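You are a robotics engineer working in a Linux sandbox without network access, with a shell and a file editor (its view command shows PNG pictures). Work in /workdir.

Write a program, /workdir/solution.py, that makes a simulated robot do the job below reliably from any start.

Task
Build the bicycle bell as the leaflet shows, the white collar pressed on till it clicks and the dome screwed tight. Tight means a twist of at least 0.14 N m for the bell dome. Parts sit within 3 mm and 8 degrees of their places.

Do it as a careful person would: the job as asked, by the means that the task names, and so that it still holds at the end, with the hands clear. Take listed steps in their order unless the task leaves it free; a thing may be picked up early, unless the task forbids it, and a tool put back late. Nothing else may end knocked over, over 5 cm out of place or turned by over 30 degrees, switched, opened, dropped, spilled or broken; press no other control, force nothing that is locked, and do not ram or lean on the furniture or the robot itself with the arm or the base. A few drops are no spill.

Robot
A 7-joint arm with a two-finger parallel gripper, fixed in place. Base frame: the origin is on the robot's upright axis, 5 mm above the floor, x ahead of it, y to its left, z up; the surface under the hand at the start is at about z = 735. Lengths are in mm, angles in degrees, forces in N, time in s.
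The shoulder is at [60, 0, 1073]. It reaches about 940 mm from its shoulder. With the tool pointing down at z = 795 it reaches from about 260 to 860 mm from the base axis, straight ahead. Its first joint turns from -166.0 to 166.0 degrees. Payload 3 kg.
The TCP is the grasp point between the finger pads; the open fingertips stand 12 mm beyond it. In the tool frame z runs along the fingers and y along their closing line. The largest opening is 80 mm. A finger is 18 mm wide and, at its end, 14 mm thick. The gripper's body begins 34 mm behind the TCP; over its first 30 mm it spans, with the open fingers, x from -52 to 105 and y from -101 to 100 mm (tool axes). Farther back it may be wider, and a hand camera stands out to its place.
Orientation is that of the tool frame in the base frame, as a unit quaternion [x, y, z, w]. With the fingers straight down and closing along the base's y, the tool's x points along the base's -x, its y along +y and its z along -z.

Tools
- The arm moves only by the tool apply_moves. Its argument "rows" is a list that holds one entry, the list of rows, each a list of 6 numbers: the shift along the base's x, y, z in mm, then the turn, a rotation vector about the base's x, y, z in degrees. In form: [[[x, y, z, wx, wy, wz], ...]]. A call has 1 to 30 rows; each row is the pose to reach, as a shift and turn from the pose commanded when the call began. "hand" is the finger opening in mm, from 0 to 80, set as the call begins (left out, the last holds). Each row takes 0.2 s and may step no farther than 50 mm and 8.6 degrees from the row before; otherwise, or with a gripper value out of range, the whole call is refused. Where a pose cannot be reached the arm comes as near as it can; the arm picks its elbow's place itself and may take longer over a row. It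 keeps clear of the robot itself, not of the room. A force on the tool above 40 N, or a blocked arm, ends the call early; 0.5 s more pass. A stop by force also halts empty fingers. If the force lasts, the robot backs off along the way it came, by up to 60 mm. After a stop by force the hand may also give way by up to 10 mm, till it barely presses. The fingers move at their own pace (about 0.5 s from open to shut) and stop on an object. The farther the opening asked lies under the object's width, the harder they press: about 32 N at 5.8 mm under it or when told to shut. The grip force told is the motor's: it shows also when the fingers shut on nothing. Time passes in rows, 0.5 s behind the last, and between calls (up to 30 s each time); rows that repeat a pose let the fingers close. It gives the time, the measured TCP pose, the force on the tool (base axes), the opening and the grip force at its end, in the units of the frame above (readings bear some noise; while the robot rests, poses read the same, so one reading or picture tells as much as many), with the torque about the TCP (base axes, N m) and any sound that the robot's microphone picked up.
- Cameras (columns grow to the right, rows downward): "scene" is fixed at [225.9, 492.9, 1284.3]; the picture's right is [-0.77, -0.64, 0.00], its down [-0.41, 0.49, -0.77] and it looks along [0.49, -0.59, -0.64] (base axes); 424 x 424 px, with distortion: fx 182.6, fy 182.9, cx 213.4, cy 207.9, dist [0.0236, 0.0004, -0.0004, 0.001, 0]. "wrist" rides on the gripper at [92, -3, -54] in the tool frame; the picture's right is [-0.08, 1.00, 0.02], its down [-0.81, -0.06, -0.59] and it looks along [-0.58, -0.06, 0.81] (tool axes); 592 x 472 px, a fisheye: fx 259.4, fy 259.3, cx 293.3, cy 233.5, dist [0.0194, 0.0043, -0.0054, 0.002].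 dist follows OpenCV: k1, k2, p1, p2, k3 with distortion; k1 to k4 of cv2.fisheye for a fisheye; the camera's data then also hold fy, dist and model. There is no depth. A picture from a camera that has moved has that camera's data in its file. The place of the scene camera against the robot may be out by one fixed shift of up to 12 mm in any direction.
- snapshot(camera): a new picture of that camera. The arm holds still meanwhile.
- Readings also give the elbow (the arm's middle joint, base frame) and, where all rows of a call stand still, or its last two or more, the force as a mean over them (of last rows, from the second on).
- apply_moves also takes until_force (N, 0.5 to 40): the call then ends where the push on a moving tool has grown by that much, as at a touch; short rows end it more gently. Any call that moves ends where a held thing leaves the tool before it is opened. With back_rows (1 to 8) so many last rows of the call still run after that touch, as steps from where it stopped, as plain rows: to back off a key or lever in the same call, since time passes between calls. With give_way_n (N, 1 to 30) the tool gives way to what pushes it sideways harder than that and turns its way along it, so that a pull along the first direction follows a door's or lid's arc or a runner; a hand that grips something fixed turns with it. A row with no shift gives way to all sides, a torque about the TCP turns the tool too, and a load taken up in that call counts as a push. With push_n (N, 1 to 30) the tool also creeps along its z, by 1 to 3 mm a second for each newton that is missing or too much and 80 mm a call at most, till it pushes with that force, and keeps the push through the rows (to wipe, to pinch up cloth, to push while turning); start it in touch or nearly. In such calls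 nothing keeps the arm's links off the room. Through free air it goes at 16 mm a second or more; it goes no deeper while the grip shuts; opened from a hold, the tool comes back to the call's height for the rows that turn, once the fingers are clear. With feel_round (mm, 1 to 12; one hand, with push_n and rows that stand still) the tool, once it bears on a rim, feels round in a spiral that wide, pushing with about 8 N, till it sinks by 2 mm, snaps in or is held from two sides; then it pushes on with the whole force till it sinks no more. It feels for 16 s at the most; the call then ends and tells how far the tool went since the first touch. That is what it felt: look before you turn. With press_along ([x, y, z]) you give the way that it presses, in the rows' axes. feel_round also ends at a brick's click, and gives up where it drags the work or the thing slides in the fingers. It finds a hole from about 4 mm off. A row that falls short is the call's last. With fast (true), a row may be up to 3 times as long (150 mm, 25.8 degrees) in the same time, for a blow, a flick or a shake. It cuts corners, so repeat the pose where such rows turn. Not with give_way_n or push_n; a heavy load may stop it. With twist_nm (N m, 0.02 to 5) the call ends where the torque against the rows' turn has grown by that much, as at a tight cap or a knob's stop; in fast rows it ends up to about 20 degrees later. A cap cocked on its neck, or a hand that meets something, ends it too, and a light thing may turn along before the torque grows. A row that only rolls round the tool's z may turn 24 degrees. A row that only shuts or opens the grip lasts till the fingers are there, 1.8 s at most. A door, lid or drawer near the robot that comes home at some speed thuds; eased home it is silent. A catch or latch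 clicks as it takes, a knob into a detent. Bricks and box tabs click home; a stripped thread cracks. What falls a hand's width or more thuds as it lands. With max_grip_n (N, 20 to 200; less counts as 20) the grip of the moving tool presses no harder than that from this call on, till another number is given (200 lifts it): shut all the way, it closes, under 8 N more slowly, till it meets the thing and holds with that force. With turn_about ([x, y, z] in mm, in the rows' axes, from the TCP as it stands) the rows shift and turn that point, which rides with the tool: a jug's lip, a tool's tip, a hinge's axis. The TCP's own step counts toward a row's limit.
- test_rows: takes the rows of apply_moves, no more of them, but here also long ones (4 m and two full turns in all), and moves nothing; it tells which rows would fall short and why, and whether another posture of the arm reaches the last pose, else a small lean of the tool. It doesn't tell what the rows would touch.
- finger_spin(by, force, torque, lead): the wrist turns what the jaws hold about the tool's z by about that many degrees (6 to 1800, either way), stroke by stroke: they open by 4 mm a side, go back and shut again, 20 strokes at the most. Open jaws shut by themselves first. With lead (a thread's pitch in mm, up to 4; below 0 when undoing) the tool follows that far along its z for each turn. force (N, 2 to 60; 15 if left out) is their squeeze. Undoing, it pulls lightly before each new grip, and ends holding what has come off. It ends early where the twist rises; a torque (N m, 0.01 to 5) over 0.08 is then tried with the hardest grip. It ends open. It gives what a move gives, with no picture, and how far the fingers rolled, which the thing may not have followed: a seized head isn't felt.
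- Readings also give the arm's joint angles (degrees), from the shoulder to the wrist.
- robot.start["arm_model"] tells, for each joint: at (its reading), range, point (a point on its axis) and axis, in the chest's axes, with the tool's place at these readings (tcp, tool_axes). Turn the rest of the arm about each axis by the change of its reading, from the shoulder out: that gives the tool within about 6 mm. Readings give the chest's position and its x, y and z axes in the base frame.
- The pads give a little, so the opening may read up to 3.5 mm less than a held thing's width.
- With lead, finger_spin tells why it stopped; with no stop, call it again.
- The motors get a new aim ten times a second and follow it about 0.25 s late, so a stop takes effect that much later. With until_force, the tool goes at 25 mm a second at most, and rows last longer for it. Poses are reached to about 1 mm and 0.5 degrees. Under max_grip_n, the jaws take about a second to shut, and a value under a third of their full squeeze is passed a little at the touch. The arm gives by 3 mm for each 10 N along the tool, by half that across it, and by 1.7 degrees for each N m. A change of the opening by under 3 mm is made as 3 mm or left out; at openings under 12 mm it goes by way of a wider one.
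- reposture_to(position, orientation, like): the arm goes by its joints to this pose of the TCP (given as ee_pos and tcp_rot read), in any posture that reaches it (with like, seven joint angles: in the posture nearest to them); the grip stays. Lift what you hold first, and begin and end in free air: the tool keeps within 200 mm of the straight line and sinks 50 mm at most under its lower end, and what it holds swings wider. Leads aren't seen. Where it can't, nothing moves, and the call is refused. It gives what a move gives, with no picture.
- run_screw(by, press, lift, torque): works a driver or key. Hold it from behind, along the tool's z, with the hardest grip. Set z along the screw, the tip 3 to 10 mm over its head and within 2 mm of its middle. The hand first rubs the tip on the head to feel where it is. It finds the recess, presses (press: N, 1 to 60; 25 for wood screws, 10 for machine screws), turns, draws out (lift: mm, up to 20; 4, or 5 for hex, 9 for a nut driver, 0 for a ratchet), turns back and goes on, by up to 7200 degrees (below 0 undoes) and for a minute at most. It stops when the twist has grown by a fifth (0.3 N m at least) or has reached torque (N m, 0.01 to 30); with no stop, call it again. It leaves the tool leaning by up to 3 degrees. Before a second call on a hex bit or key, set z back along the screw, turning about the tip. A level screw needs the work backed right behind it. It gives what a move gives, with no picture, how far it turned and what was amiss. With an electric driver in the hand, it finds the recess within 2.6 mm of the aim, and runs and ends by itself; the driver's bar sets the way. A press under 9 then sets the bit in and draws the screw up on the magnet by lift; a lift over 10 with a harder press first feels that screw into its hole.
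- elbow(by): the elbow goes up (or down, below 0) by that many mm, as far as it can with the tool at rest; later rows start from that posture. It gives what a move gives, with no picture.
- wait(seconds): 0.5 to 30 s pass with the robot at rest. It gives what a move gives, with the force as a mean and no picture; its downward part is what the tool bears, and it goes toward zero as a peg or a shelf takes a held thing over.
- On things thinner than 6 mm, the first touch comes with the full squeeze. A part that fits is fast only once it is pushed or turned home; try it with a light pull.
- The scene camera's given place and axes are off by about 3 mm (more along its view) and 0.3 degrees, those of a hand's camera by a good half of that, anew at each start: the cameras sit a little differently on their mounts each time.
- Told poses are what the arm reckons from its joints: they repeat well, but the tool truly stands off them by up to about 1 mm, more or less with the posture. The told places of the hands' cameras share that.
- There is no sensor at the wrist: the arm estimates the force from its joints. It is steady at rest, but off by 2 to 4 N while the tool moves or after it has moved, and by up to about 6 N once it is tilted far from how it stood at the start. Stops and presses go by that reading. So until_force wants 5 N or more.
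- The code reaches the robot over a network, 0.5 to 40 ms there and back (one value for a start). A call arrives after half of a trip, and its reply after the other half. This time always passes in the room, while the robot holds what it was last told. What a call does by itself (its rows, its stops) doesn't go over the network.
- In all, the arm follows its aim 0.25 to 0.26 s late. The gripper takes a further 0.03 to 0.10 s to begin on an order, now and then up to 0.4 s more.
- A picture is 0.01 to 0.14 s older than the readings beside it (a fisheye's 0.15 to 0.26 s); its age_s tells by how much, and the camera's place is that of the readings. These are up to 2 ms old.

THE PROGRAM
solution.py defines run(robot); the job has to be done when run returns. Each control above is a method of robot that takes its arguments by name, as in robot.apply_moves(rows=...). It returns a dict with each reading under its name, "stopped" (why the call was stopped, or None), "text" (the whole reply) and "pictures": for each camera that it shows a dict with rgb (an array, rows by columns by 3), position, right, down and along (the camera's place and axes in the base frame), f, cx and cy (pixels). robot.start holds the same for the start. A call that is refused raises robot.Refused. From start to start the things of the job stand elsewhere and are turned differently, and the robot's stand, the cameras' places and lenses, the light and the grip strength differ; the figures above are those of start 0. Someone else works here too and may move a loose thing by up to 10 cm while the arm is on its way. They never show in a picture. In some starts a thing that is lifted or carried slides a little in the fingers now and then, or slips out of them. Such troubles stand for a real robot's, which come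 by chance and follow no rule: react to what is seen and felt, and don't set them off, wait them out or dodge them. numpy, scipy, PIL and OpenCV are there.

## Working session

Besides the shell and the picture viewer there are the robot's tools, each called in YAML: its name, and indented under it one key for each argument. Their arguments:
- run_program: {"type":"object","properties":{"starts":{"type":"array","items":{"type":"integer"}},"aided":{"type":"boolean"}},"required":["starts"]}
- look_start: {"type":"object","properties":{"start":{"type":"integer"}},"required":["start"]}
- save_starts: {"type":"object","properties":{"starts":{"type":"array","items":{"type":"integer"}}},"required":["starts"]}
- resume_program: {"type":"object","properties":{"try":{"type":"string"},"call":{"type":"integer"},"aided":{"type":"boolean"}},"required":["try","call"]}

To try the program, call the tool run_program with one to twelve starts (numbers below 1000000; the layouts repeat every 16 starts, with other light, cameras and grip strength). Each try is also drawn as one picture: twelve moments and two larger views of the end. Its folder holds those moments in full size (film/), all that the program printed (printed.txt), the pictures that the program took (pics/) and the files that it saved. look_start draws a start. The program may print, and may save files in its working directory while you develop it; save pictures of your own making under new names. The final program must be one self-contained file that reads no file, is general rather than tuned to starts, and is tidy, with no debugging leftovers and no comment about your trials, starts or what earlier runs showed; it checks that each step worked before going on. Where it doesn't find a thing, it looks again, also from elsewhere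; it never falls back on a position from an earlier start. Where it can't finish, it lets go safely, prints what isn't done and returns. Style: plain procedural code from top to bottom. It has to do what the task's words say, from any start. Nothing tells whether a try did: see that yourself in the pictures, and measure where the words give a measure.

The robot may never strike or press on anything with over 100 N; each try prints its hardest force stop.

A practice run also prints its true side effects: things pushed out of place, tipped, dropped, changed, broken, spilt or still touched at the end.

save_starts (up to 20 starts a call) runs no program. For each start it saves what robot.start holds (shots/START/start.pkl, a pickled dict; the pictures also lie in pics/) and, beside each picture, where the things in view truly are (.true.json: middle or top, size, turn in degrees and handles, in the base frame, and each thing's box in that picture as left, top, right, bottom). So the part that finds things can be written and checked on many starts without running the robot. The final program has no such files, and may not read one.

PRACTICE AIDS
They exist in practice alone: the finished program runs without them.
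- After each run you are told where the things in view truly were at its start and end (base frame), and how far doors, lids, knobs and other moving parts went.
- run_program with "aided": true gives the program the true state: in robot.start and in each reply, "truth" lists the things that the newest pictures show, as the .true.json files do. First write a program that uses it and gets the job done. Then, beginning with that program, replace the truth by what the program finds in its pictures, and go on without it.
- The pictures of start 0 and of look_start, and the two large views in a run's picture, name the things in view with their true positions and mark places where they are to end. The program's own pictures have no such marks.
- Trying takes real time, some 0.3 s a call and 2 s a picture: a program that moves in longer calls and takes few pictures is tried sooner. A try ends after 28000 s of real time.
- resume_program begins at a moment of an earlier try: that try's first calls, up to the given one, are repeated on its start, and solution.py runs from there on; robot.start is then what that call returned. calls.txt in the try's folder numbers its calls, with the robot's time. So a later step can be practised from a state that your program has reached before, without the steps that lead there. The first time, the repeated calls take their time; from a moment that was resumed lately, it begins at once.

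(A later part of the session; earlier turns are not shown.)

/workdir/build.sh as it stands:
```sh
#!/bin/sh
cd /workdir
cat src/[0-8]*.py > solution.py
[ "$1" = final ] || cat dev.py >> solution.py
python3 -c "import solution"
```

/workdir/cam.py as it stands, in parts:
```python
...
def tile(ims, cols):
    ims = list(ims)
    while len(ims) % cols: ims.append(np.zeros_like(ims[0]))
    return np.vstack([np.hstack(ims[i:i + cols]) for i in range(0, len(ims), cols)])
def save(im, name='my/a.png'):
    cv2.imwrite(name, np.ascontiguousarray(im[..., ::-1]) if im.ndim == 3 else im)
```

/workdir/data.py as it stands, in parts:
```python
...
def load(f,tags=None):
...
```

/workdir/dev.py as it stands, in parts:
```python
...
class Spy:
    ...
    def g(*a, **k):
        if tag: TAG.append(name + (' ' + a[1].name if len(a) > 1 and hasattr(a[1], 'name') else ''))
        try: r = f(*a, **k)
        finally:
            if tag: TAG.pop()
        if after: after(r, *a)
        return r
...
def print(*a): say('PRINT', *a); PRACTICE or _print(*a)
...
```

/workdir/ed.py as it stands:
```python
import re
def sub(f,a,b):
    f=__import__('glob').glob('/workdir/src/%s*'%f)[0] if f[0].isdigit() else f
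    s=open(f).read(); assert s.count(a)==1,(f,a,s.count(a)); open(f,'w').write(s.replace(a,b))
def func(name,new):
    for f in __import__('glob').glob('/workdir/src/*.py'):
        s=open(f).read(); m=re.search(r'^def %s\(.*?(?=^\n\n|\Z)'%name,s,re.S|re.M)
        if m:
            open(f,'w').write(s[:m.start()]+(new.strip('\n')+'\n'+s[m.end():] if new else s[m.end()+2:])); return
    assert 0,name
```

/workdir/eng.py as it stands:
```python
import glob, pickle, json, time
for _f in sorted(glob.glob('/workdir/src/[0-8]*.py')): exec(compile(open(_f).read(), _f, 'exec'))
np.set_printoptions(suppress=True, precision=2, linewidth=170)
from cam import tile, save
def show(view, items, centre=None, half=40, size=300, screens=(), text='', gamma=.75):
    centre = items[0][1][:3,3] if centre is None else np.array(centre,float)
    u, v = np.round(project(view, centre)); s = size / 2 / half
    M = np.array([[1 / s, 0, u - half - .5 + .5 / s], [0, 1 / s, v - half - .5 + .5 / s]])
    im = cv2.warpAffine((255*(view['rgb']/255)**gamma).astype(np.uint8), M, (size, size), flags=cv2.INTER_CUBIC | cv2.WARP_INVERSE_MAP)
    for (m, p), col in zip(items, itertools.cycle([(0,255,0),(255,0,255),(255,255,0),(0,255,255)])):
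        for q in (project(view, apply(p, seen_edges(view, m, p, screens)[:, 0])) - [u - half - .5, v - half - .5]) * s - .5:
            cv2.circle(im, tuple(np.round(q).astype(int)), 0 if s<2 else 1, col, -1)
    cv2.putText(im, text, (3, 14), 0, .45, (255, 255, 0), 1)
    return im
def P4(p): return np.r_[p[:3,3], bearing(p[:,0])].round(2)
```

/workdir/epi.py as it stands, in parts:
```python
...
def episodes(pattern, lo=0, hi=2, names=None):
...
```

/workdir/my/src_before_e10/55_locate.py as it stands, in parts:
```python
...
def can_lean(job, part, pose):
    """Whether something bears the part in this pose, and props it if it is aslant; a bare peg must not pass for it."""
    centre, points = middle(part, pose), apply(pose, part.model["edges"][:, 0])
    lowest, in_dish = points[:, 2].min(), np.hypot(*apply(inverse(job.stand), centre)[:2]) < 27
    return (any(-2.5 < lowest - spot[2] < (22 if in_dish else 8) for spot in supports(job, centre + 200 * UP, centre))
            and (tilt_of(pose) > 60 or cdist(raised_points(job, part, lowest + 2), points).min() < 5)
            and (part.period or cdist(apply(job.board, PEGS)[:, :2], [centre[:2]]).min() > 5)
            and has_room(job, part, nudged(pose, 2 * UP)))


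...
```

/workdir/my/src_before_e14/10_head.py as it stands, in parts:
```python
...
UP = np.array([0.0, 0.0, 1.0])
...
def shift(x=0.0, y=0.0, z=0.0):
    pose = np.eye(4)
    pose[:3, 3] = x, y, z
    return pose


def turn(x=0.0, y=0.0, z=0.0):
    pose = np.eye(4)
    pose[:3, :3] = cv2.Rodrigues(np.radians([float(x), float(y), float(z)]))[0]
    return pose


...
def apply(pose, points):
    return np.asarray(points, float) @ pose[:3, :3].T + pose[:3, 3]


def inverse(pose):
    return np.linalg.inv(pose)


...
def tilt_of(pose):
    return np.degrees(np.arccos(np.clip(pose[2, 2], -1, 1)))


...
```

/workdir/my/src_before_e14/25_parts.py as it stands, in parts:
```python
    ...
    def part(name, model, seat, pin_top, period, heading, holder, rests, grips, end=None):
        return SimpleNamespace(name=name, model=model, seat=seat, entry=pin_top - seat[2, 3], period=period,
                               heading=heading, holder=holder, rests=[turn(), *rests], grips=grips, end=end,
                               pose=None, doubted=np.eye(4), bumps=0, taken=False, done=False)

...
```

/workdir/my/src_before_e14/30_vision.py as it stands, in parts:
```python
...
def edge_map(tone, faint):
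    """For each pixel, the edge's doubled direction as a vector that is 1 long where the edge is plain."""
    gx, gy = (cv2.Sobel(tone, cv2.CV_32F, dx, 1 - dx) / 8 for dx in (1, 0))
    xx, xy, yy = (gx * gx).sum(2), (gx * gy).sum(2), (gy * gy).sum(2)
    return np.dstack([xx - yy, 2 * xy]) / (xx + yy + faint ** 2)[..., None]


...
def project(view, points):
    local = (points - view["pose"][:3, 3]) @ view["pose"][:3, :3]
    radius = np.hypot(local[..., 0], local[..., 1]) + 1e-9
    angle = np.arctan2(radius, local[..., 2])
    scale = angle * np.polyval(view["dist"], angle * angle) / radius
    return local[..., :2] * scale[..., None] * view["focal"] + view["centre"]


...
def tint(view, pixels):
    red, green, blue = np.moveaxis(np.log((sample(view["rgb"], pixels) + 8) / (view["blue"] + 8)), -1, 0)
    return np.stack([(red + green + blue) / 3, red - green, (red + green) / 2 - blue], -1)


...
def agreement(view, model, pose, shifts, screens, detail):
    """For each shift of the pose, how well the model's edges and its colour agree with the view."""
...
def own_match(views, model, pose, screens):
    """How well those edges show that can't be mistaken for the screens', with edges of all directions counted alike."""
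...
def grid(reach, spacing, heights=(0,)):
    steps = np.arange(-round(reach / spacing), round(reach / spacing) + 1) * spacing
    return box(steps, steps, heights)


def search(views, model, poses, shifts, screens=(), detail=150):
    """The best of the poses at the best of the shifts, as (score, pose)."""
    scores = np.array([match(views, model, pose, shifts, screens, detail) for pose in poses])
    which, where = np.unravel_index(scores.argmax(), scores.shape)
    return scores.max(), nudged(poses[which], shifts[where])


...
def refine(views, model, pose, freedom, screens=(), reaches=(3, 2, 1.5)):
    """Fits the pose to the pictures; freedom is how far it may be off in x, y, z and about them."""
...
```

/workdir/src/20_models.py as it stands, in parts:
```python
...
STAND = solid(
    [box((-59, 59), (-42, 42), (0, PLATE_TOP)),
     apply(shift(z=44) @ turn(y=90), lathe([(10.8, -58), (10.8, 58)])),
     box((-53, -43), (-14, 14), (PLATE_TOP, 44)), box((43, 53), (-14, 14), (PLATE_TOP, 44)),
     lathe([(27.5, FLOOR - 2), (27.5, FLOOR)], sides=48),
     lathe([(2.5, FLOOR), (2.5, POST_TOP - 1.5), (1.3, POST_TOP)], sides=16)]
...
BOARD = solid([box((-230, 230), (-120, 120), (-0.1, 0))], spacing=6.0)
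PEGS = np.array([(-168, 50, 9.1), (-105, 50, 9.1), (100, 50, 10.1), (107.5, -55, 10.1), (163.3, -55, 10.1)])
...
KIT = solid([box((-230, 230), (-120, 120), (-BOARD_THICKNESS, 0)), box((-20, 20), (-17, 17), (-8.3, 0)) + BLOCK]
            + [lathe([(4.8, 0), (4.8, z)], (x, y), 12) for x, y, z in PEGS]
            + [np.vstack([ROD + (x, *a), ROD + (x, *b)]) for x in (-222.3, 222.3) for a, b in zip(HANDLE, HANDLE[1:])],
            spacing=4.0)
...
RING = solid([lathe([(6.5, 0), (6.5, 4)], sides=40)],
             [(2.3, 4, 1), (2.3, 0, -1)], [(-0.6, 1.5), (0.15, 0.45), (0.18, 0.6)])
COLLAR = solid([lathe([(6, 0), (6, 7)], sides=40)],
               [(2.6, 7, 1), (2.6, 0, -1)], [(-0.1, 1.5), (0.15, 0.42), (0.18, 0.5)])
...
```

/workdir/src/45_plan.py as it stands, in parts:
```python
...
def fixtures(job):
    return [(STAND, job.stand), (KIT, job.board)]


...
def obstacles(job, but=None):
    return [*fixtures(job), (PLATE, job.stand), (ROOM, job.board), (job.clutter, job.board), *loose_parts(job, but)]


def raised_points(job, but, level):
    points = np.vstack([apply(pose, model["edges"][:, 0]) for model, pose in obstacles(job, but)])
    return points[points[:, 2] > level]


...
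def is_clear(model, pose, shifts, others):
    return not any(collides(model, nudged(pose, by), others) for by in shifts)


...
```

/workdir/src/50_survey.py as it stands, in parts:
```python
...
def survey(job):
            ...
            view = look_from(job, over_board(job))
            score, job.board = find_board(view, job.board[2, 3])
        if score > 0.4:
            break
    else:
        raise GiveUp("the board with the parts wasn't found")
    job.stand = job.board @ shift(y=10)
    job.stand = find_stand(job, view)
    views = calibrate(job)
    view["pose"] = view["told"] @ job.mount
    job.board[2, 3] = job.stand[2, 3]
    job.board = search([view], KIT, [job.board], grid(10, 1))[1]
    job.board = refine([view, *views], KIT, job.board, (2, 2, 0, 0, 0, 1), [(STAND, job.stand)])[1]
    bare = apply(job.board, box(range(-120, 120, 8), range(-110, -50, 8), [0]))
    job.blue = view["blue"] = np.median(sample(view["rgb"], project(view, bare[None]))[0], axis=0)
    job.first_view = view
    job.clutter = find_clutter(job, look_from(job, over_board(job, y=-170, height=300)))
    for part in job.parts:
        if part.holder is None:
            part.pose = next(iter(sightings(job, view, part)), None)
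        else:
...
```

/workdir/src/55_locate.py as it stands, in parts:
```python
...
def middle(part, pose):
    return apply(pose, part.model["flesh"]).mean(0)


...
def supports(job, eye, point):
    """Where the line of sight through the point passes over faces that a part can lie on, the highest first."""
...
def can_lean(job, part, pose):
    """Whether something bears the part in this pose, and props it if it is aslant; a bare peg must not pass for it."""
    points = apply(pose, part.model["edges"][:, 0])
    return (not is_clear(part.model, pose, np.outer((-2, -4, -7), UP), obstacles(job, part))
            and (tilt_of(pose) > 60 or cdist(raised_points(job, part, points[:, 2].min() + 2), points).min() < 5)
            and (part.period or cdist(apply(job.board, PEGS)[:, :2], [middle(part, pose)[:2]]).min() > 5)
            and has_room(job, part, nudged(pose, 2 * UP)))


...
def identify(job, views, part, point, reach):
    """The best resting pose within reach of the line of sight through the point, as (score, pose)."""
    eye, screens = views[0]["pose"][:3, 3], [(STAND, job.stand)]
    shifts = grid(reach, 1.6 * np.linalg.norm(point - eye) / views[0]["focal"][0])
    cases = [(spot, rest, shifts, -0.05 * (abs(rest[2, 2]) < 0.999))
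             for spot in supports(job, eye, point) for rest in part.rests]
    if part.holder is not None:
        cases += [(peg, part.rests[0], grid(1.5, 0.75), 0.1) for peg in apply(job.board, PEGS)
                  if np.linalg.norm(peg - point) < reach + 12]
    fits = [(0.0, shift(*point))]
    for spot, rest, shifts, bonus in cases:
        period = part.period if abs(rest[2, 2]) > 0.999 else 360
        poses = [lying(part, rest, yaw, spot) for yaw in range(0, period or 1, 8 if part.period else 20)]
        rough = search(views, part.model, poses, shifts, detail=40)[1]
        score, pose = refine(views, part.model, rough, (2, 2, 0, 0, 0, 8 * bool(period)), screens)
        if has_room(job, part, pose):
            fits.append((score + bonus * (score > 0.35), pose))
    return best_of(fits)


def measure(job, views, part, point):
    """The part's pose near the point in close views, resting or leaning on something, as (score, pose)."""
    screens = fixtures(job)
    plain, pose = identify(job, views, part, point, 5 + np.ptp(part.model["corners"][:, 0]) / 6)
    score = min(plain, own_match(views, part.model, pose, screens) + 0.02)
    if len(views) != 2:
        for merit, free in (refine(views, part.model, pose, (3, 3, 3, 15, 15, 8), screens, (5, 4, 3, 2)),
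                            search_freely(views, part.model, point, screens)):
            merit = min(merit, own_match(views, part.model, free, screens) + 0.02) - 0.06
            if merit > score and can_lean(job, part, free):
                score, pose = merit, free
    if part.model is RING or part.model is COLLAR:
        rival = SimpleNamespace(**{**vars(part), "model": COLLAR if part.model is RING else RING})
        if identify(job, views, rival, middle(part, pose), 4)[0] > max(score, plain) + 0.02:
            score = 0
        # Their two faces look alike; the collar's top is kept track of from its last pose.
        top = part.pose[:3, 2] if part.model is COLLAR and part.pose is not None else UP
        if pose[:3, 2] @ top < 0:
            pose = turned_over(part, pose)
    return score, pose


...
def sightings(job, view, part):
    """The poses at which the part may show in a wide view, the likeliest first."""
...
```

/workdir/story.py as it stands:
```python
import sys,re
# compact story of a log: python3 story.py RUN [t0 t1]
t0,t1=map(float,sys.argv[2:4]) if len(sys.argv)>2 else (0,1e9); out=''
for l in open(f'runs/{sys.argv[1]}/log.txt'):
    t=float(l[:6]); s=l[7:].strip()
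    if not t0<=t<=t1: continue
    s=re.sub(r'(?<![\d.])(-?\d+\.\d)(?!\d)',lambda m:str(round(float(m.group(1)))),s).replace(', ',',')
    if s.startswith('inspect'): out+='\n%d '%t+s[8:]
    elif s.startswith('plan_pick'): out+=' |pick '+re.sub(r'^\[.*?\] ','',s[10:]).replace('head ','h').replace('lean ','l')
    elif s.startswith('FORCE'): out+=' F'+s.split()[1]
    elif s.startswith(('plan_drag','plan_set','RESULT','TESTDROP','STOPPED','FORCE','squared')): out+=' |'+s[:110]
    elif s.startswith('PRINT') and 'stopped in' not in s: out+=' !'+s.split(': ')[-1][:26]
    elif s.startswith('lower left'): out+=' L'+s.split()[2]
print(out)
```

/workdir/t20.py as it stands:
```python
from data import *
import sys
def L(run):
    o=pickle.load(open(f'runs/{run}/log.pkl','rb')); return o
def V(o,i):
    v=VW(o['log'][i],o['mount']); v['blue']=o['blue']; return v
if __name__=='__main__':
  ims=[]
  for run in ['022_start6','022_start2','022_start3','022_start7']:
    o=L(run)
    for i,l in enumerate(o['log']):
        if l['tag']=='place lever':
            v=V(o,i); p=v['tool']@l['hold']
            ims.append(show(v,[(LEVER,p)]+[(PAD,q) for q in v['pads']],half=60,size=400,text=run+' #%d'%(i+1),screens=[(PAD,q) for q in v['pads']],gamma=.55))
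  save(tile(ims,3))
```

run_program:
  starts: [32,33,34,35,36,37,38,39,40,41,42,44]
  aided: true

```text
start 32: the program ran to its end; ended at 982 s after 685 calls; force stops 0; side effects: none; picture: runs/033_start32/film.png
truly, at the start (base frame, mm): thumb lever middle [710.0, 251.0, 763.0], turned -147.0 degrees; striker arm middle [812.0, 236.0, 766.0], turned -24.0 degrees; bell dome middle [766.0, -138.0, 760.0], turned -72.0 degrees; folded blue t-shirt middle [561.0, -361.0, 789.0], turned -102.0 degrees; folded blue t-shirt middle [563.0, -360.0, 768.0], turned -101.0 degrees; folded blue t-shirt middle [565.0, -368.0, 747.0], turned -103.0 degrees
truly, at the end (base frame, mm): thumb lever middle [731.0, 99.0, 817.0], turned -102.0 degrees; bell dome middle [738.0, 79.0, 827.0], turned -60.0 degrees; bell stand middle [738.0, 79.0, 792.0], turned -102.0 degrees; bell kit board middle [728.0, 82.0, 761.0], turned -102.0 degrees; bell leaflet middle [957.0, 33.0, 870.0], turned -102.0 degrees
dome: tight at 0.32 N m
The bell is built.

start 33: the program ran to its end; ended at 1040 s after 724 calls; force stops 0; side effects: none; picture: runs/033_start33/film.png
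truly, at the start (base frame, mm): thumb lever middle [443.0, 538.0, 776.0], turned 171.0 degrees; gear wheel middle [560.0, 553.0, 774.0], turned -40.0 degrees; striker arm middle [519.0, 601.0, 779.0], turned 146.0 degrees; bell dome middle [708.0, 306.0, 773.0], turned 160.0 degrees; blue t-shirt middle [217.0, 775.0, 781.0], its own corners (two of the hem, then the upper outer ends) [[163.0, 719.0, 751.0], [211.0, 774.0, 751.0], [322.0, 733.0, 751.0], [127.0, 797.0, 751.0]], the middle of its top edge [297.0, 813.0, 755.0], 20% lying open
truly, at the end (base frame, mm): thumb lever middle [578.0, 455.0, 830.0], turned -50.0 degrees; bell dome middle [599.0, 449.0, 840.0], turned -124.0 degrees; bell stand middle [599.0, 449.0, 805.0], turned -49.0 degrees; bell kit board middle [592.0, 441.0, 774.0], turned -49.0 degrees; bell leaflet middle [764.0, 607.0, 883.0], turned -48.0 degrees
gear: it left the fingers
dome: tight at 0.37 N m
The bell is built.

start 34: the program ran to its end; ended at 1026 s after 715 calls; force stops 0; side effects: none; picture: runs/033_start34/film.png
truly, at the start (base frame, mm): thumb lever middle [597.0, 533.0, 768.0], turned 2.0 degrees; gear wheel middle [709.0, 478.0, 766.0], turned 81.0 degrees; striker arm middle [701.0, 540.0, 771.0], turned 116.0 degrees; bell dome middle [696.0, 191.0, 765.0], turned 152.0 degrees; bell stand middle [684.0, 368.0, 797.0], turned -82.0 degrees
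truly, at the end (base frame, mm): thumb lever middle [671.0, 384.0, 822.0], turned -84.0 degrees; bell dome middle [685.0, 368.0, 832.0], turned -124.0 degrees; bell stand middle [685.0, 368.0, 797.0], turned -82.0 degrees; bell kit board middle [674.0, 367.0, 766.0], turned -82.0 degrees; bell leaflet middle [907.0, 399.0, 875.0], turned -82.0 degrees
dome: tight at 0.55 N m
The bell is built.

start 35: the program ran to its end; ended at 984 s after 694 calls; force stops 0; side effects: none; picture: runs/033_start35/film.png
truly, at the start (base frame, mm): thumb lever middle [564.0, 549.0, 771.0], turned -128.0 degrees; gear wheel middle [673.0, 505.0, 769.0], turned -85.0 degrees; striker arm middle [665.0, 567.0, 774.0], turned 156.0 degrees; bell dome middle [654.0, 207.0, 768.0], turned 152.0 degrees; folded blue t-shirt middle [621.0, -78.0, 797.0], turned -83.0 degrees; folded blue t-shirt middle [622.0, -77.0, 775.0], turned -82.0 degrees
truly, at the end (base frame, mm): thumb lever middle [632.0, 412.0, 825.0], turned -83.0 degrees; bell dome middle [645.0, 396.0, 835.0], turned 93.0 degrees; bell stand middle [645.0, 396.0, 800.0], turned -83.0 degrees; bell kit board middle [635.0, 395.0, 768.0], turned -83.0 degrees; bell leaflet middle [873.0, 423.0, 877.0], turned -82.0 degrees
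dome: tight at 0.43 N m
The bell is built.

start 36: the program ran to its end; ended at 677 s after 394 calls; force stops 0; side effects: none; picture: runs/033_start36/film.png
truly, at the start (base frame, mm): thumb lever middle [640.0, 322.0, 764.0], turned 19.0 degrees; gear wheel middle [746.0, 255.0, 762.0], turned -102.0 degrees; striker arm middle [749.0, 318.0, 767.0], turned 129.0 degrees; striker ring middle [632.0, 48.0, 762.0], turned 115.0 degrees; striker ring middle [630.0, -8.0, 762.0], turned -91.0 degrees; bell dome middle [739.0, -23.0, 761.0], turned 51.0 degrees; folded blue t-shirt middle [600.0, -311.0, 790.0], turned -92.0 degrees; folded blue t-shirt middle [601.0, -310.0, 769.0], turned -91.0 degrees; folded blue t-shirt middle [605.0, -318.0, 748.0], turned -94.0 degrees
truly, at the end (base frame, mm): thumb lever middle [691.0, 171.0, 818.0], turned -92.0 degrees; gear wheel middle [716.0, 152.0, 815.0], turned -114.0 degrees; striker arm middle [702.0, 152.0, 820.0], turned 88.0 degrees; striker ring middle [638.0, 60.0, 757.0], turned -162.0 degrees; striker ring middle [703.0, 169.0, 823.0], turned -73.0 degrees; retaining collar middle [737.0, 51.0, 764.0], turned -3.0 degrees; bell dome middle [739.0, -23.0, 761.0], turned 51.0 degrees; bell stand middle [702.0, 152.0, 793.0], turned -93.0 degrees; bell kit board middle [692.0, 153.0, 762.0], turned -93.0 degrees; bell leaflet middle [933.0, 190.0, 871.0], turned -93.0 degrees
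right ring: it left the fingers
Stopped: the right ring lies where the hand can't get at it. Not done: fit right ring, fit collar, press collar, straighten right ring, straighten lever, fit dome, tighten dome

start 37: the program ran to its end; ended at 1788 s after 930 calls; force stops 0; side effects: none; picture: runs/033_start37/film.png
truly, at the start (base frame, mm): thumb lever middle [425.0, 595.0, 758.0], turned -90.0 degrees; gear wheel middle [538.0, 627.0, 756.0], turned -31.0 degrees; striker arm middle [493.0, 672.0, 761.0], turned 163.0 degrees; bell dome middle [697.0, 421.0, 756.0], turned -159.0 degrees
truly, at the end (base frame, mm): thumb lever middle [562.0, 528.0, 812.0], turned -43.0 degrees; gear wheel middle [593.0, 534.0, 809.0], turned -47.0 degrees; striker arm middle [583.0, 524.0, 814.0], turned 135.0 degrees; striker ring middle [593.0, 513.0, 818.0], turned -138.0 degrees; striker ring middle [571.0, 536.0, 818.0], turned -113.0 degrees; retaining collar middle [681.0, 481.0, 758.0], turned 45.0 degrees; bell dome middle [697.0, 421.0, 756.0], turned -159.0 degrees; bell stand middle [583.0, 524.0, 788.0], turned -45.0 degrees; bell kit board middle [576.0, 517.0, 756.0], turned -45.0 degrees; bell leaflet middle [743.0, 682.0, 865.0], turned -45.0 degrees
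collar: the fingers shut to 0.0 mm
collar: the fingers shut to 0.0 mm
Stopped: the collar lies where the hand can't get at it. Not done: fit collar, press collar, straighten right ring, straighten lever, fit dome, tighten dome

start 38: the program ran to its end; ended at 1017 s after 691 calls; force stops 0; side effects: none; picture: runs/033_start38/film.png
truly, at the start (base frame, mm): thumb lever middle [574.0, 458.0, 765.0], turned 116.0 degrees; striker arm middle [692.0, 497.0, 768.0], turned -178.0 degrees; striker ring middle [644.0, 207.0, 763.0], turned 90.0 degrees; bell dome middle [805.0, 139.0, 762.0], turned -148.0 degrees; folded blue t-shirt middle [701.0, -149.0, 791.0], turned -78.0 degrees; folded blue t-shirt middle [702.0, -148.0, 769.0], turned -77.0 degrees; folded blue t-shirt middle [707.0, -155.0, 749.0], turned -80.0 degrees
truly, at the end (base frame, mm): thumb lever middle [672.0, 339.0, 819.0], turned -79.0 degrees; bell dome middle [687.0, 324.0, 829.0], turned -103.0 degrees; bell stand middle [687.0, 324.0, 794.0], turned -78.0 degrees; bell kit board middle [677.0, 323.0, 762.0], turned -78.0 degrees; bell leaflet middle [900.0, 413.0, 871.0], turned -79.0 degrees
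dome: tight at 0.28 N m
The bell is built.

start 39: the program ran to its end; ended at 1059 s after 728 calls; force stops 0; side effects: none; picture: runs/033_start39/film.png
truly, at the start (base frame, mm): thumb lever middle [715.0, 302.0, 765.0], turned -140.0 degrees; gear wheel middle [811.0, 236.0, 763.0], turned -105.0 degrees; striker arm middle [817.0, 299.0, 768.0], turned 80.0 degrees; bell dome middle [740.0, -68.0, 762.0], turned -165.0 degrees; folded blue t-shirt middle [637.0, -322.0, 791.0], turned -95.0 degrees; folded blue t-shirt middle [638.0, -322.0, 770.0], turned -94.0 degrees; folded blue t-shirt middle [641.0, -329.0, 749.0], turned -97.0 degrees
truly, at the end (base frame, mm): thumb lever middle [753.0, 153.0, 819.0], turned -95.0 degrees; bell dome middle [762.0, 135.0, 829.0], turned 125.0 degrees; bell stand middle [762.0, 135.0, 795.0], turned -96.0 degrees; bell kit board middle [752.0, 137.0, 763.0], turned -95.0 degrees; bell leaflet middle [985.0, 114.0, 872.0], turned -95.0 degrees
dome: tight at 0.30 N m
The bell is built.

start 40: the program ran to its end; ended at 967 s after 662 calls; force stops 0; side effects: none; picture: runs/033_start40/film.png
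truly, at the start (base frame, mm): thumb lever middle [355.0, 632.0, 775.0], turned 39.0 degrees; gear wheel middle [468.0, 652.0, 773.0], turned -49.0 degrees; striker arm middle [424.0, 697.0, 778.0], turned 54.0 degrees; striker ring middle [539.0, 427.0, 773.0], turned -33.0 degrees; striker ring middle [578.0, 386.0, 773.0], turned -48.0 degrees; retaining collar middle [610.0, 504.0, 775.0], turned 44.0 degrees; bell dome middle [625.0, 420.0, 772.0], turned -15.0 degrees; folded blue t-shirt middle [778.0, 156.0, 801.0], turned -46.0 degrees; folded blue t-shirt middle [778.0, 157.0, 780.0], turned -45.0 degrees; folded blue t-shirt middle [786.0, 154.0, 759.0], turned -47.0 degrees
truly, at the end (base frame, mm): thumb lever middle [492.0, 553.0, 829.0], turned -46.0 degrees; bell dome middle [512.0, 549.0, 839.0], turned 56.0 degrees; bell stand middle [512.0, 549.0, 805.0], turned -46.0 degrees; bell kit board middle [505.0, 542.0, 773.0], turned -46.0 degrees; bell leaflet middle [711.0, 675.0, 882.0], turned -47.0 degrees
truly, parts that move: bicycle bell lever turns from 0 (shut) to 35 (open) degrees: -0 at the start, -0 to -0 on the way, -0 at the end
dome: tight at 0.25 N m
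The bell is built.

start 41: the program ran to its end; ended at 1021 s after 698 calls; force stops 0; side effects: none; picture: runs/033_start41/film.png
truly, at the start (base frame, mm): thumb lever middle [605.0, 440.0, 764.0], turned -132.0 degrees; gear wheel middle [710.0, 389.0, 762.0], turned 107.0 degrees; striker arm middle [707.0, 452.0, 767.0], turned 163.0 degrees; bell dome middle [669.0, 96.0, 761.0], turned 96.0 degrees
truly, at the end (base frame, mm): thumb lever middle [664.0, 298.0, 818.0], turned -88.0 degrees; bell dome middle [676.0, 281.0, 828.0], turned -165.0 degrees; bell stand middle [676.0, 281.0, 793.0], turned -87.0 degrees; bell kit board middle [666.0, 282.0, 762.0], turned -87.0 degrees; bell leaflet middle [903.0, 309.0, 871.0], turned -87.0 degrees
right ring: it isn't where it was a moment ago
dome: tight at 0.21 N m
The bell is built.

start 42: the program ran to its end; ended at 979 s after 686 calls; force stops 0; side effects: none; picture: runs/033_start42/film.png
truly, at the start (base frame, mm): thumb lever middle [732.0, 195.0, 759.0], turned 85.0 degrees; striker ring middle [664.0, -44.0, 757.0], turned -119.0 degrees; bell dome middle [767.0, -113.0, 756.0], turned 138.0 degrees; folded blue t-shirt middle [570.0, -393.0, 785.0], turned -102.0 degrees; folded blue t-shirt middle [572.0, -392.0, 764.0], turned -101.0 degrees; folded blue t-shirt middle [574.0, -400.0, 743.0], turned -104.0 degrees; bell stand middle [751.0, 46.0, 788.0], turned -103.0 degrees; bell kit board middle [741.0, 48.0, 757.0], turned -103.0 degrees
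truly, at the end (base frame, mm): thumb lever middle [744.0, 65.0, 813.0], turned -102.0 degrees; bell dome middle [751.0, 46.0, 823.0], turned 160.0 degrees; bell stand middle [751.0, 46.0, 788.0], turned -103.0 degrees; bell kit board middle [742.0, 48.0, 757.0], turned -103.0 degrees; bell leaflet middle [970.0, -3.0, 866.0], turned -103.0 degrees
dome: tight at 0.23 N m
The bell is built.

start 44: the program ran to its end; ended at 1037 s after 732 calls; force stops 0; side effects: none; picture: runs/033_start44/film.png
truly, at the start (base frame, mm): thumb lever middle [493.0, 501.0, 767.0], turned -19.0 degrees; gear wheel middle [599.0, 516.0, 765.0], turned -54.0 degrees; striker arm middle [564.0, 568.0, 770.0], turned -19.0 degrees; bell dome middle [807.0, 253.0, 764.0], turned -120.0 degrees
truly, at the end (base frame, mm): thumb lever middle [604.0, 415.0, 821.0], turned -59.0 degrees; bell dome middle [623.0, 406.0, 831.0], turned -142.0 degrees; bell stand middle [623.0, 406.0, 796.0], turned -57.0 degrees; bell kit board middle [615.0, 401.0, 764.0], turned -57.0 degrees; bell leaflet middle [811.0, 529.0, 873.0], turned -57.0 degrees
dome: tight at 0.41 N m
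The bell is built.
```

```bash
cd /workdir && python3 story.py 033_start36 380 900 | cut -c1-260; python3 story.py 033_start37 420 1900 | cut -c1-160 | head -24; cat > t33.py <<'E'
from epi import *
ims=[]
for want in sys.argv[1:]:
  for tag,job,p,views,pt,sc,T in episodes(want.split('#')[0],-1):
    if tag==want:
        t=min(T,key=lambda t:np.linalg.norm(pt-t['centre'])); c=np.array(t['centre'])
        s,pose=identify(job,views,p,c,7); F=fixtures(job)
        print(tag,'%.2f'%s,apply(inverse(job.board),pose[:3,3]),tilt_of(pose),[agreement(v,p.model,pose,np.zeros((1,3)),F,150)[:,0] for v in views],'own %.2f'%own_match(views,p.model,pose,F),'measure %.2f'%measure(job,views,p,c)[0])
        print('  tint',[np.median(tint(v,project(v,apply(pose,p.model['flesh']))[None])[0],0) for v in views],job.blue)
        if p.model in (RING,COLLAR) if 0 else p.model is RING or p.model is COLLAR: print('  rival %.2f'%identify(job,views,SimpleNamespace(**{**vars(p),"model":COLLAR if p.model is RING else RING}),middle(p,pose),4)[0])
        ims+=[show(v,[(p.model,pose),*F],half=40,size=300,text=tag,gamma=.8,screens=F) for v in views]
save(tile(ims,3))
E
```

```text
391 right ring 0.60 [108,-56,10,92,0] #37 [([108,-57,11],-153,0)] |pick h172 l0 ((0,2,1,13,4),22) |STOPPED stopped in row 5: the held thing left the tool; the commanded pose is  place right ring at [108,-57,10 !it left the fingers
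466 right ring 0.23 [-104,50,9,92,0] #46 [([-16,9,72],19,3)]
496 right ring 0.10 [109,-56,10,92,0] #49 [([96,-52,6],-70,90)]
525 right ring 0.15 [-168,50,9,92,0] #52
568 right ring 0.34 [-14,-93,-2,130,11] #56 [([96,-52,6],-70,90)]
598 right ring 0.08 [230,-46,-6,91,90] #59 [([96,-52,6],-70,90)]
621 right ring 0.20 [-21,3,69,73,90] #62 [([96,-52,6],-70,90),([-16,9,72],19,3)]
643 right ring 0.00 [-11,21,69,89,6] #65 [([96,-52,6],-70,90),([-16,9,72],19,3)]
665 right ring 0.53 [-6,-2,58,-157,67] #68 [([96,-52,6],-70,90),([-16,9,72],19,3)] |pick None None !fit right ring,fit collar,

501 collar 0.21 [102,53,6,-179,90] #44 [([104,54,14],91,0)]
548 collar 0.20 [104,52,6,-177,90] #48 [([104,54,14],91,0)]
579 collar 0.43 [-10,-92,-2,170,37] #51 [([104,54,14],91,0)] |pick h88 l-7 ((0,6,1,12,1),21) !the fingers shut to 0 mm
641 collar 0.39 [-10,-93,-2,-127,34] #55 [([104,54,14],91,0)]
688 collar 0.14 [100,52,10,46,0] #59 [([104,54,14],91,0)]
724 collar 0.00 [4,-89,0,46,0] #62 [([104,54,14],91,0)]
767 collar 0.23 [104,53,6,-177,90] #66 [([104,54,14],91,0)]
797 collar 0.00 [-10,-88,6,5,90] #69 [([104,54,14],91,0)]
826 collar 0.18 [15,-89,6,5,90] #72 [([104,54,14],91,0)]
849 collar 0.00 [-12,2,68,-71,90] #75 [([104,54,14],91,0)]
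871 collar 0.00 [-9,18,68,-92,90] #78 [([104,54,14],91,0)]
892 collar 0.00 [16,-5,62,46,0] #81 [([104,54,14],91,0)]
914 collar 0.00 [15,18,62,46,0] #84 [([104,54,14],91,0)]
965 collar 0.18 [101,53,6,-178,90] #88 [([104,54,14],91,0)]
1000 collar 0.40 [1,-92,-1,13,39] #91 [([104,54,14],91,0)]
1039 collar 0.01 [-110,76,6,165,90] #95
1082 collar 0.12 [100,52,10,46,0] #99 [([104,54,14],91,0)]
1112 collar 0.18 [15,-89,6,3,90] #102 [([104,54,14],91,0)]
1147 collar 0.12 [168,-48,0,46,0] #106 [([104,54,14],91,0)]
1178 collar 0.41 [-11,-93,-1,-7,35] #109 [([104,54,14],91,0)]
1208 collar 0.25 [229,-30,25,-78,85] #112
1246 collar 0.00 [99,67,6,18,90] #116 [([104,54,14],91,0)]
1275 collar 0.17 [112,-45,4,-137,52] #119 [([104,54,14],91,0)]
```

```bash
cd /workdir && grep -E "inspect|stand" runs/033_start37/log.txt | awk '$1<510' | grep -E "inspect" | cut -c1-150; grep " stand" runs/033_start37/log.txt | head -2; cat > t38.py <<'E'
from epi import *
o=L('033_start37'); ims=[]
ims.append(show(V(o,1),[(KIT,o['board'])],half=230,size=900,gamma=.8,screens=[(STAND,o['stand'])])[150:750])
o2=L('033_start36')
a=[show(V(o,i),[(KIT,o['board'])],centre=apply(o['board'],c),half=60,size=300,gamma=.8) for i,c in ((41,(100,50,10)),(48,(-10,-92,0)))]
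a.append(show(V(o2,47),[(KIT,o2['board'])],centre=apply(o2['board'],(100,-52,6)),half=60,size=300,gamma=.8))
save(np.vstack([ims[0],np.hstack(a)]))
E
OMP_NUM_THREADS=1 python3 t38.py
```

```text
  63.1 inspect lever 0.51 [-148.5, -52.4, 8.3, 15.4, 0.0] #9 [([-155.5, -52.5, 13.5], -44, 0)]
 141.2 inspect gear 0.88 [-102.7, 50.6, 9.1, 46.5, 0.0] #15 [([-100.8, 51.5, 11.5], 15, 0)]
 219.5 inspect striker arm 0.61 [-165.7, 49.7, 9.1, -151.1, 0.0] #21 [([-164.4, 49.9, 16.5], -151, 0)]
 307.7 inspect left ring 0.62 [167.4, -48.8, 9.5, -175.8, 6.1] #28 [([169.1, -49.2, 11.5], -4, 0)]
 407.6 inspect right ring 0.61 [111.0, -50.1, 10.1, -154.4, 2.8] #37 [([111.8, -50.0, 11.5], -177, 0)]
 501.8 inspect collar 0.21 [101.9, 52.7, 6.0, -179.2, 90.0] #44 [([103.5, 54.5, 13.5], 91, 0)]
  93.8  stand 0.47 [2.5, 12.7, 0.0, 1.0, 0.0]
 115.2  stand 0.59 [2.9, 12.7, 0.0, 1.8, 0.0]
```

View /workdir/my/a.png

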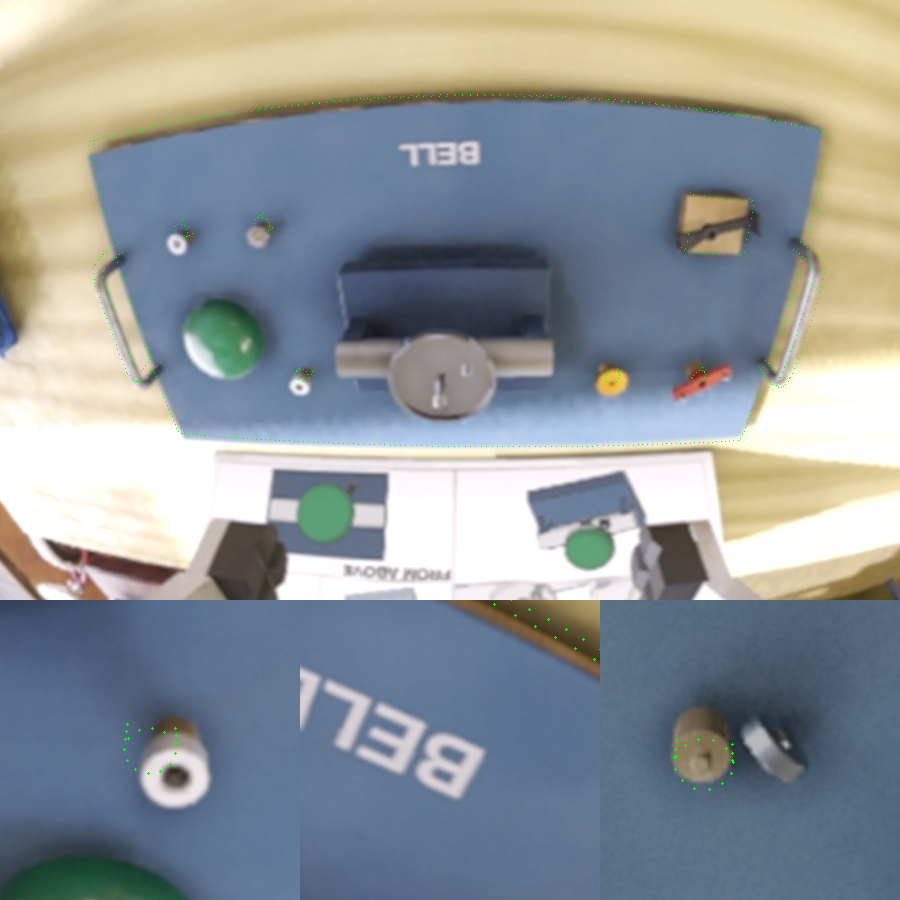

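```bash
cd /workdir && cat > t39.py <<'E'
from epi import *
import os
if not os.path.exists('my/boards.pkl'):
    D=[]
    for d in sorted(glob.glob('runs/02[2-9]_*')+glob.glob('runs/03*')):
        o=L(d[5:]); n=[i for i,l in enumerate(o['log']) if l['tag'] in('survey','calibrate')]
        st=[l['stand'] for l in o['log'] if l['tag'].startswith(('inspect','locate')) and 'stand' in l]
        if st: D.append((d[5:],dict(log=[o['log'][i] for i in n],mount=o['mount'],blue=o['blue'],board=o['board'],stand=st[0])))
    pickle.dump(D,open('my/boards.pkl','wb'))
D=pickle.load(open('my/boards.pkl','rb'))
def err(o,b):
    ref=o['stand']@shift(y=-10); return np.linalg.norm(apply(b,PEGS)-apply(ref,PEGS),axis=1).max()
def blue_view(view):
    rgb=view['rgb']; s=(rgb[...,2]-rgb[...,0])/(rgb[...,2]+rgb[...,0]+20)
    tone=cv2.GaussianBlur(np.dstack([200*np.clip(s,-.15,.15)]*3),(0,0),.7)
    return {**view,'tone':tone,'sharp':edge_map(tone,5)}
E=[]
for name,o in D:
    views=[V(o,i) for i in range(len(o['log']))]; wide=views[-6]; cal=views[-5:-1]; far=views[-1]
    b0=o['board']; S=[(STAND,o['stand'])]
    b1=search([wide],KIT,[b0@turn(z=y) for y in np.arange(-2,2.1,.5)],grid(8,1),S)[1]; b1=refine([wide,*cal],KIT,b1,(2,2,0,0,0,1),S)[1]
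    b2=refine([blue_view(v) for v in (wide,far)],BOARD,b0,(10,10,0,0,0,3),S,reaches=(8,4,2))[1]
    b3=refine([blue_view(v) for v in (wide,*cal,far)],BOARD,b0,(10,10,0,0,0,3),S,reaches=(8,4,2))[1]
    b4=refine([wide,*cal,far],KIT,b3,(1,1,0,0,0,.3),S,reaches=(1.5,))[1]
    E.append([err(o,b) for b in (b0,b1,b2,b3,b4)])
    if max(E[-1])>1.6: print(name,np.array(E[-1]))
E=np.array(E); print(len(E),np.median(E,0),E.max(0))
E
OMP_NUM_THREADS=1 python3 t39.py; OMP_NUM_THREADS=1 python3 t33.py 033_start36#49 2>&1 | cut -c1-400
```

```text
023_start1 [2.22 1.85 1.75 1.75 1.74]
023_start6 [0.91 0.85 1.69 1.94 1.61]
024_start1 [1.82 2.08 1.87 2.33 2.23]
024_start5 [1.33 1.26 2.13 1.54 1.41]
024_start6 [0.92 0.94 1.45 2.21 1.7 ]
025_start10 [0.47 0.49 1.16 2.17 1.41]
025_start12 [0.83 0.83 1.47 1.95 1.68]
025_start9 [1.85 0.84 2.07 1.73 1.45]
026_start9 [1.02 1.12 1.96 1.51 1.23]
027_start9 [1.32 1.1  2.5  1.27 1.2 ]
028_start0 [0.7  0.6  1.86 1.7  1.45]
028_start10 [0.62 0.56 0.7  2.2  1.38]
028_start9 [2.81 0.79 0.95 1.73 1.4 ]
029_start18 [0.56 0.73 1.62 1.96 1.54]
029_start19 [1.39 1.35 2.08 1.46 1.47]
029_start23 [0.88 0.87 1.67 1.68 1.06]
029_start30 [0.46 0.39 0.9  1.76 1.33]
029_start59 [1.29 1.34 2.1  1.72 1.71]
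030_start24 [0.8  0.84 1.74 1.22 1.12]
031_start20 [1.11 1.19 1.67 1.6  1.48]
032_start26 [1.14 1.16 1.73 1.86 1.73]
033_start32 [1.09 1.07 2.54 2.91 2.5 ]
033_start33 [1.65 1.57 2.26 1.89 1.83]
033_start36 [1.6  1.54 2.33 1.88 1.82]
033_start37 [7.4  1.07 1.84 0.88 0.9 ]
033_start38 [0.89 0.99 2.98 3.36 2.9 ]
033_start39 [1.29 1.49 2.43 2.22 1.93]
033_start40 [0.82 0.72 2.05 1.36 1.22]
033_start42 [1.21 1.19 1.71 2.47 2.25]
52 [0.88 0.84 1.47 1.44 1.23] [7.4  2.08 2.98 3.36 2.9 ]
033_start36#49 0.34 [ 93.88 -51.76   6.52] 90.0 [array([0.25, 0.99]), array([0.49, 0.77]), array([0.29, 0.87])] own 0.30 measure 0.32
  tint [array([0.04, 0.26, 0.3 ], dtype=float32), array([0.01, 0.24, 0.27], dtype=float32), array([-0.17,  0.23,  0.28], dtype=float32)] [ 63.22  84.45 103.26]
  rival 0.19
```

View /workdir/my/a.png

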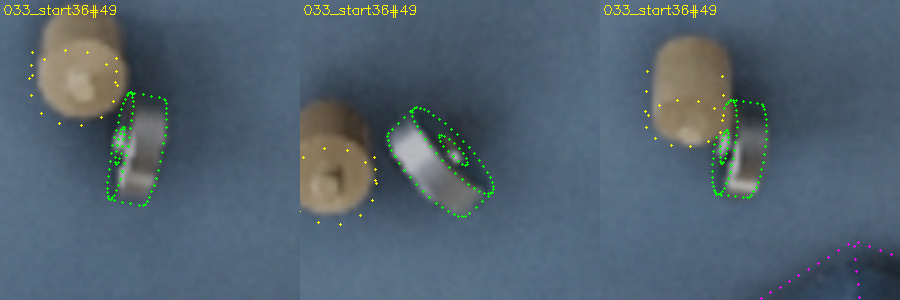

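```bash
cd /workdir && cat > t40.py <<'E'
import glob,re
# natural slips: where they happened and where the part came to lie
n=0
for d in sorted(glob.glob('runs/02[2-9]_*')+glob.glob('runs/0[3-9]*')):
    try: L=open(d+'/log.txt').read().split('\n')
    except Exception: continue
    n+=sum(' grip ' in l for l in L)
    for i,l in enumerate(L):
        m=re.search(r'STOPPED.*left the tool.* (place|set_down|pick) (.*) at (.*)',l)
        if m:
            t=next((re.sub(r'\.\d','',x.split('#')[1].split(' ',1)[1]) for x in L[i:] if 'inspect '+m[2] in x and '[(' in x),'')
            print(d[5:].replace('_start','_'),m[1][0],m[2],re.sub(r'\.\d','',m[3]).replace(' ',''),t.replace(' ',''))
print(n)
E
python3 t40.py
```

```text
022_6 p lever [54,-63,116] [([96,-69,5],-74,0)]
023_3 p lever [-103,-31,117] [([-132,-57,7],13,0)]
023_3 p right ring [106,-53,97] 
026_14 p lever [-158,-64,115] [([-163,-97,5],129,0)]
026_9 s lever [89,-97,22] [([87,-103,5],20,0)]
026_9 s striker arm [90,-97,23] [([102,-85,7],-5,0)]
026_9 p right ring [-104,52,27] [([12,-43,1],3,0)]
027_0 p gear [-104,48,116] [([-107,47,10],161,0)]
027_0 p left ring [163,-55,116] [([105,-56,10],-173,0),([151,37,0],-66,180)]
027_10 p lever [-90,-25,116] [([-107,-28,6],-67,0)]
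027_10 p dome [-1,6,93] [([10,-60,11],-175,176)]
027_9 p lever [-128,-42,116] [([-156,-51,13],-43,0)]
027_9 s gear [-89,56,118] [([-98,63,2],156,180)]
027_9 s gear [68,-97,115] [([68,-95,2],26,180)]
028_0 p lever [-158,-52,114] [([-135,-34,9],34,90)]
028_0 p collar [54,10,116] [([112,-9,2],-98,180)]
028_0 p dome [174,72,95] [([171,71,9],30,0)]
028_9 s striker arm [90,-95,24] [([91,-96,5],-89,90)]
029_19 s dome [-1,12,112] 
029_23 p lever [-90,-27,116] [([-115,-49,5],6,0)]
029_23 p lever [-114,-47,116] [([-120,3,6],43,90)]
029_23 p lever [-61,-60,117] [([-69,-68,5],-71,0)]
029_23 s lever [90,-96,21] [([110,-97,5],-61,0)]
029_59 p gear [-104,50,116] [([-105,50,12],3,0)]
029_59 p dome [193,75,34] [([192,73,11],-64,0)]
030_24 p dome [30,10,117] [([192,-14,26],-7,37)]
031_17 p dome [1,10,88] [([10,-59,10],-81,176)]
032_22 s dome [199,0,136] [([149,-1,10],-90,0)]
033_33 p gear [-102,50,113] [([-103,49,11],15,0)]
033_36 p right ring [107,-56,105] [([-16,8,72],19,3)]
495
```

```bash
cd /workdir && cat > t41.py <<'E'
import glob,re,collections
N=collections.Counter(); 
for d in sorted(glob.glob('runs/02[2-9]_*')+glob.glob('runs/0[3-9]*')):
    try: L=open(d+'/log.txt').read().split('\n')
    except Exception: continue
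    s=''; name=''
    for l in L:
        m=re.search(r'inspect (.*?) -?\d',l)
        if m: name=m[1].split()[-1]
        m=re.search(r' grip \S+ (\[.*\])',l)
        if m: g=eval(m[1]); s+=' '+name[0]; N[name]+=1
        m=re.search(r' hold (\S+) (\S+) (\[.*?\])',l)
        if m:
            h=eval(m[3])
            if abs(h[2]-g[2])>1 or abs(h[4]-g[4])>4: s+='(%+.1f/%.0f)'%(h[2]-g[2],h[4]-g[4])
        if re.search('STOPPED.*left the tool',l): s+='X'; N[name+'X']+=1
        if 'TESTDROP' in l: s+='t'
    if 'X' in s or '(' in s: print(d[5:].replace('_start','_'),s)
print(N)
E
python3 t41.py
```

```text
022_3  l g a r r c c d(+3.6/0)
022_6  l lX l l g a r r(-1.2/0) c d
022_7  l g(-1.6/0) a r r c d
023_1  l gXXX
023_3  lX l l g a a r rX
024_3  l g a r r c d(+3.2/0)
026_12  lt l gt g at a(+2.6/0) rt r rt r ct c
026_13  lt l l l(-0.6/-6) gt at ct c dt d
026_14  lX l lt l(-1.3/-2) gt g at a rt rt r ct c(-1.4/0) dt d d
026_9  lt lX l gt g at a a a aX a rt rt rX r ct c dt d
027_0  lt l gX gt g g at a a a a a rX rt r rt r ct c dt d d
027_10  lt lX l gt g at a rt rt r ct dt d dX d d(+1.9/0) d d(+2.1/0) d d(+1.1/0) d d
027_9  lt lX l gt gX g g g g g gX g g at a a ct c dt d(+4.2/0)
028_0  lX l l lt l l gt g g at ct cX c dt dX d
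028_10  lt l(+12.0/-21) l l gt g g at a rt r rt r ct c dt d
028_9  lt l gt g at aX a a a a rt r rt r ct c dt d
029_19  l g(+1.4/0) a r r c dX
029_23  lX lX l lX l lX l g a r r c d
029_59  l gX g a r r c dX d
030_24  l g a r r c dX d d(+2.6/0)
031_17  l g g g g g g g g g g a r r c c c d d d d d d d d d(-1.8/0)X d d d d
031_20  l g g g g g a r r c c(-1.2/0) c c c d d d d d
032_22  d d dX d
033_33  l gX g a r r c d
033_35  l g a r r(-1.6/0) c d
033_36  l g a r rX
033_37  l(+2.4/0) g a r r
033_42  l g a r r(-1.4/0) c d
Counter({'ring': 100, 'dome': 94, 'lever': 85, 'gear': 85, 'arm': 70, 'collar': 61, 'leverX': 11, 'gearX': 8, 'domeX': 7, 'ringX': 4, 'armX': 2, 'collarX': 1})
```

```bash
cd /workdir && cat > e16.py <<'E'
from ed import *
sub('50','''    job.board = search([view], KIT, [job.board], grid(10, 1))[1]
''','''    job.board = search([view], KIT, [job.board @ turn(z=yaw / 2) for yaw in range(-6, 7)], grid(10, 1))[1]
''')
sub('55','grid(1.5, 0.75), 0.1)','grid(3, 0.75), 0.1)')
sub('55','''    points = apply(pose, part.model["edges"][:, 0])
    return (not is_clear(part.model, pose, np.outer((-2, -4, -7), UP), obstacles(job, part))
            and (tilt_of(pose) > 60 or cdist(raised_points(job, part, points[:, 2].min() + 2), points).min() < 5)
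            and (part.period or cdist(apply(job.board, PEGS)[:, :2], [middle(part, pose)[:2]]).min() > 5)
''','''    centre, points = middle(part, pose), apply(pose, part.model["edges"][:, 0])
    lowest = points[:, 2].min()
    return (any(lowest > spot[2] - 2.5 for spot in supports(job, centre + 200 * UP, centre))
            and not is_clear(part.model, pose, np.outer((-2, -4, -7), UP), obstacles(job, part))
            and (abs(tilt_of(pose) - 90) < 25 or cdist(raised_points(job, part, lowest + 2), points).min() < 5)
            and (part.period or cdist(apply(job.board, PEGS)[:, :2], [centre[:2]]).min() > 5)
''')
sub('55','''    screens = fixtures(job)
    plain''','''    screens = fixtures(job) + [(other.model, other.pose) for other in job.parts if other.done]
    plain''')
E
python3 e16.py && ./build.sh; grep -n "sightings" runs/033_start36/log.txt | tail -3; cat > t42.py <<'E'
from epi import *
o=L('033_start36')
for tag,job,p,views,pt,sc,T in episodes('033_start36',-1):
    if tag.endswith('#46'): break
job.first_view=V(o,1)
_id=identify
import eng
def idd(job,views,part,point,reach):
    r=_id(job,views,part,point,reach); print(' ',apply(inverse(job.board),point).round(),'%.2f'%r[0],apply(inverse(job.board),r[1][:3,3]).round(),tilt_of(r[1])); return r
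eng.identify=idd
ims=[]
for i,l in enumerate(o['log']):
    if l['tag']=='locate right ring':
        print(i); v=V(o,i); sightings(job,v,p); ims.append(show(v,[],centre=apply(job.board,(96,-52,6)),half=40,size=300))
ims.append(show(job.first_view,[],centre=apply(job.board,(96,-52,6)),half=40,size=300))
R={r[0]:r for k in (0,1) for r in pickle.load(open('my/epi%d.pkl'%k,'rb'))}
for tag,job,p,views,pt,sc,T in episodes('027_start10',-1):
    if tag.endswith('#126'): ims+=[show(v,[(RING,R[tag][3])],half=40,size=300) for v in views]
save(tile(ims,3))
E
OMP_NUM_THREADS=1 python3 t42.py
```

```text
2:  38.4  sightings dome [[175, 56, 0]]
58: 444.1  sightings right ring [[-105, 51, 9], [109, -55, 10], [-166, 48, 9]]
62: 543.1  sightings right ring [[-103, 49, 9], [-15, -92, 0], [236, -50, 6]]
42
  [-3. 32. 12.] 0.21 [-10. -13.  69.] 90.0
  [15. 36. 12.] 0.22 [19.  3. 69.] 90.0
  [-105.   51.   12.] 0.65 [-105.   51.    9.] 0.0
  [-168.   51.   12.] 0.48 [-165.   48.    9.] 0.0
  [-150.  -57.   12.] 0.29 [-141.  -65.    8.] 0.0
  [21. 68. 12.] 0.24 [13. 24. 69.] 90.0
  [-33.  26.  12.] 0.26 [-21.  -3.  69.] 90.0
  [ 96. -51.  12.] 0.48 [109. -55.  10.] 0.0
  [161. -56.  12.] 0.50 [161. -56.  10.] 0.0
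  [-18. 120.  12.] 0.09 [-20. 120.   7.] 90.0
  [-208.  124.   12.] 0.10 [-219.  121.    7.] 90.0
  [-13. -93.  12.] 0.52 [-15. -92.   0.] 0.0
  [222. -34.  12.] 0.55 [242. -33.  -5.] 90.0
  [222.  36.  12.] 0.52 [238.  53.  -5.] 90.0
52
  [164. -56.  12.] 0.22 [162. -55.  10.] 0.0
  [107. -56.  12.] 0.31 [111. -58.   7.] 90.0
  [ 274. -160.   12.] 0.10 [ 309. -169.   -5.] 90.0
  [-18. -87.  12.] 0.59 [-15. -92.   0.] 0.0
  [-190.  149.   12.] 0.00 [-190.  149.   12.] 0.0
  [ 245. -145.   12.] 0.11 [ 266. -156.  -12.] 0.0
  [-103.   50.   12.] 0.83 [-103.   49.    9.] 0.0
  [ 192. -117.   12.] 0.35 [ 218. -139.   -5.] 90.0
  [59. 22. 12.] 0.44 [17. 21. 69.] 90.0
  [-39.   9.  12.] 0.00 [-39.   9.  12.] 0.0
  [95. -3. 12.] 0.02 [92. -9.  7.] 90.0
  [-37.  -4.  12.] 0.00 [-37.  -4.  12.] 0.0
  [15. 20. 12.] 0.10 [-13.  30.  69.] 90.0
  [218. -52.  12.] 0.60 [236. -50.   7.] 90.0
```

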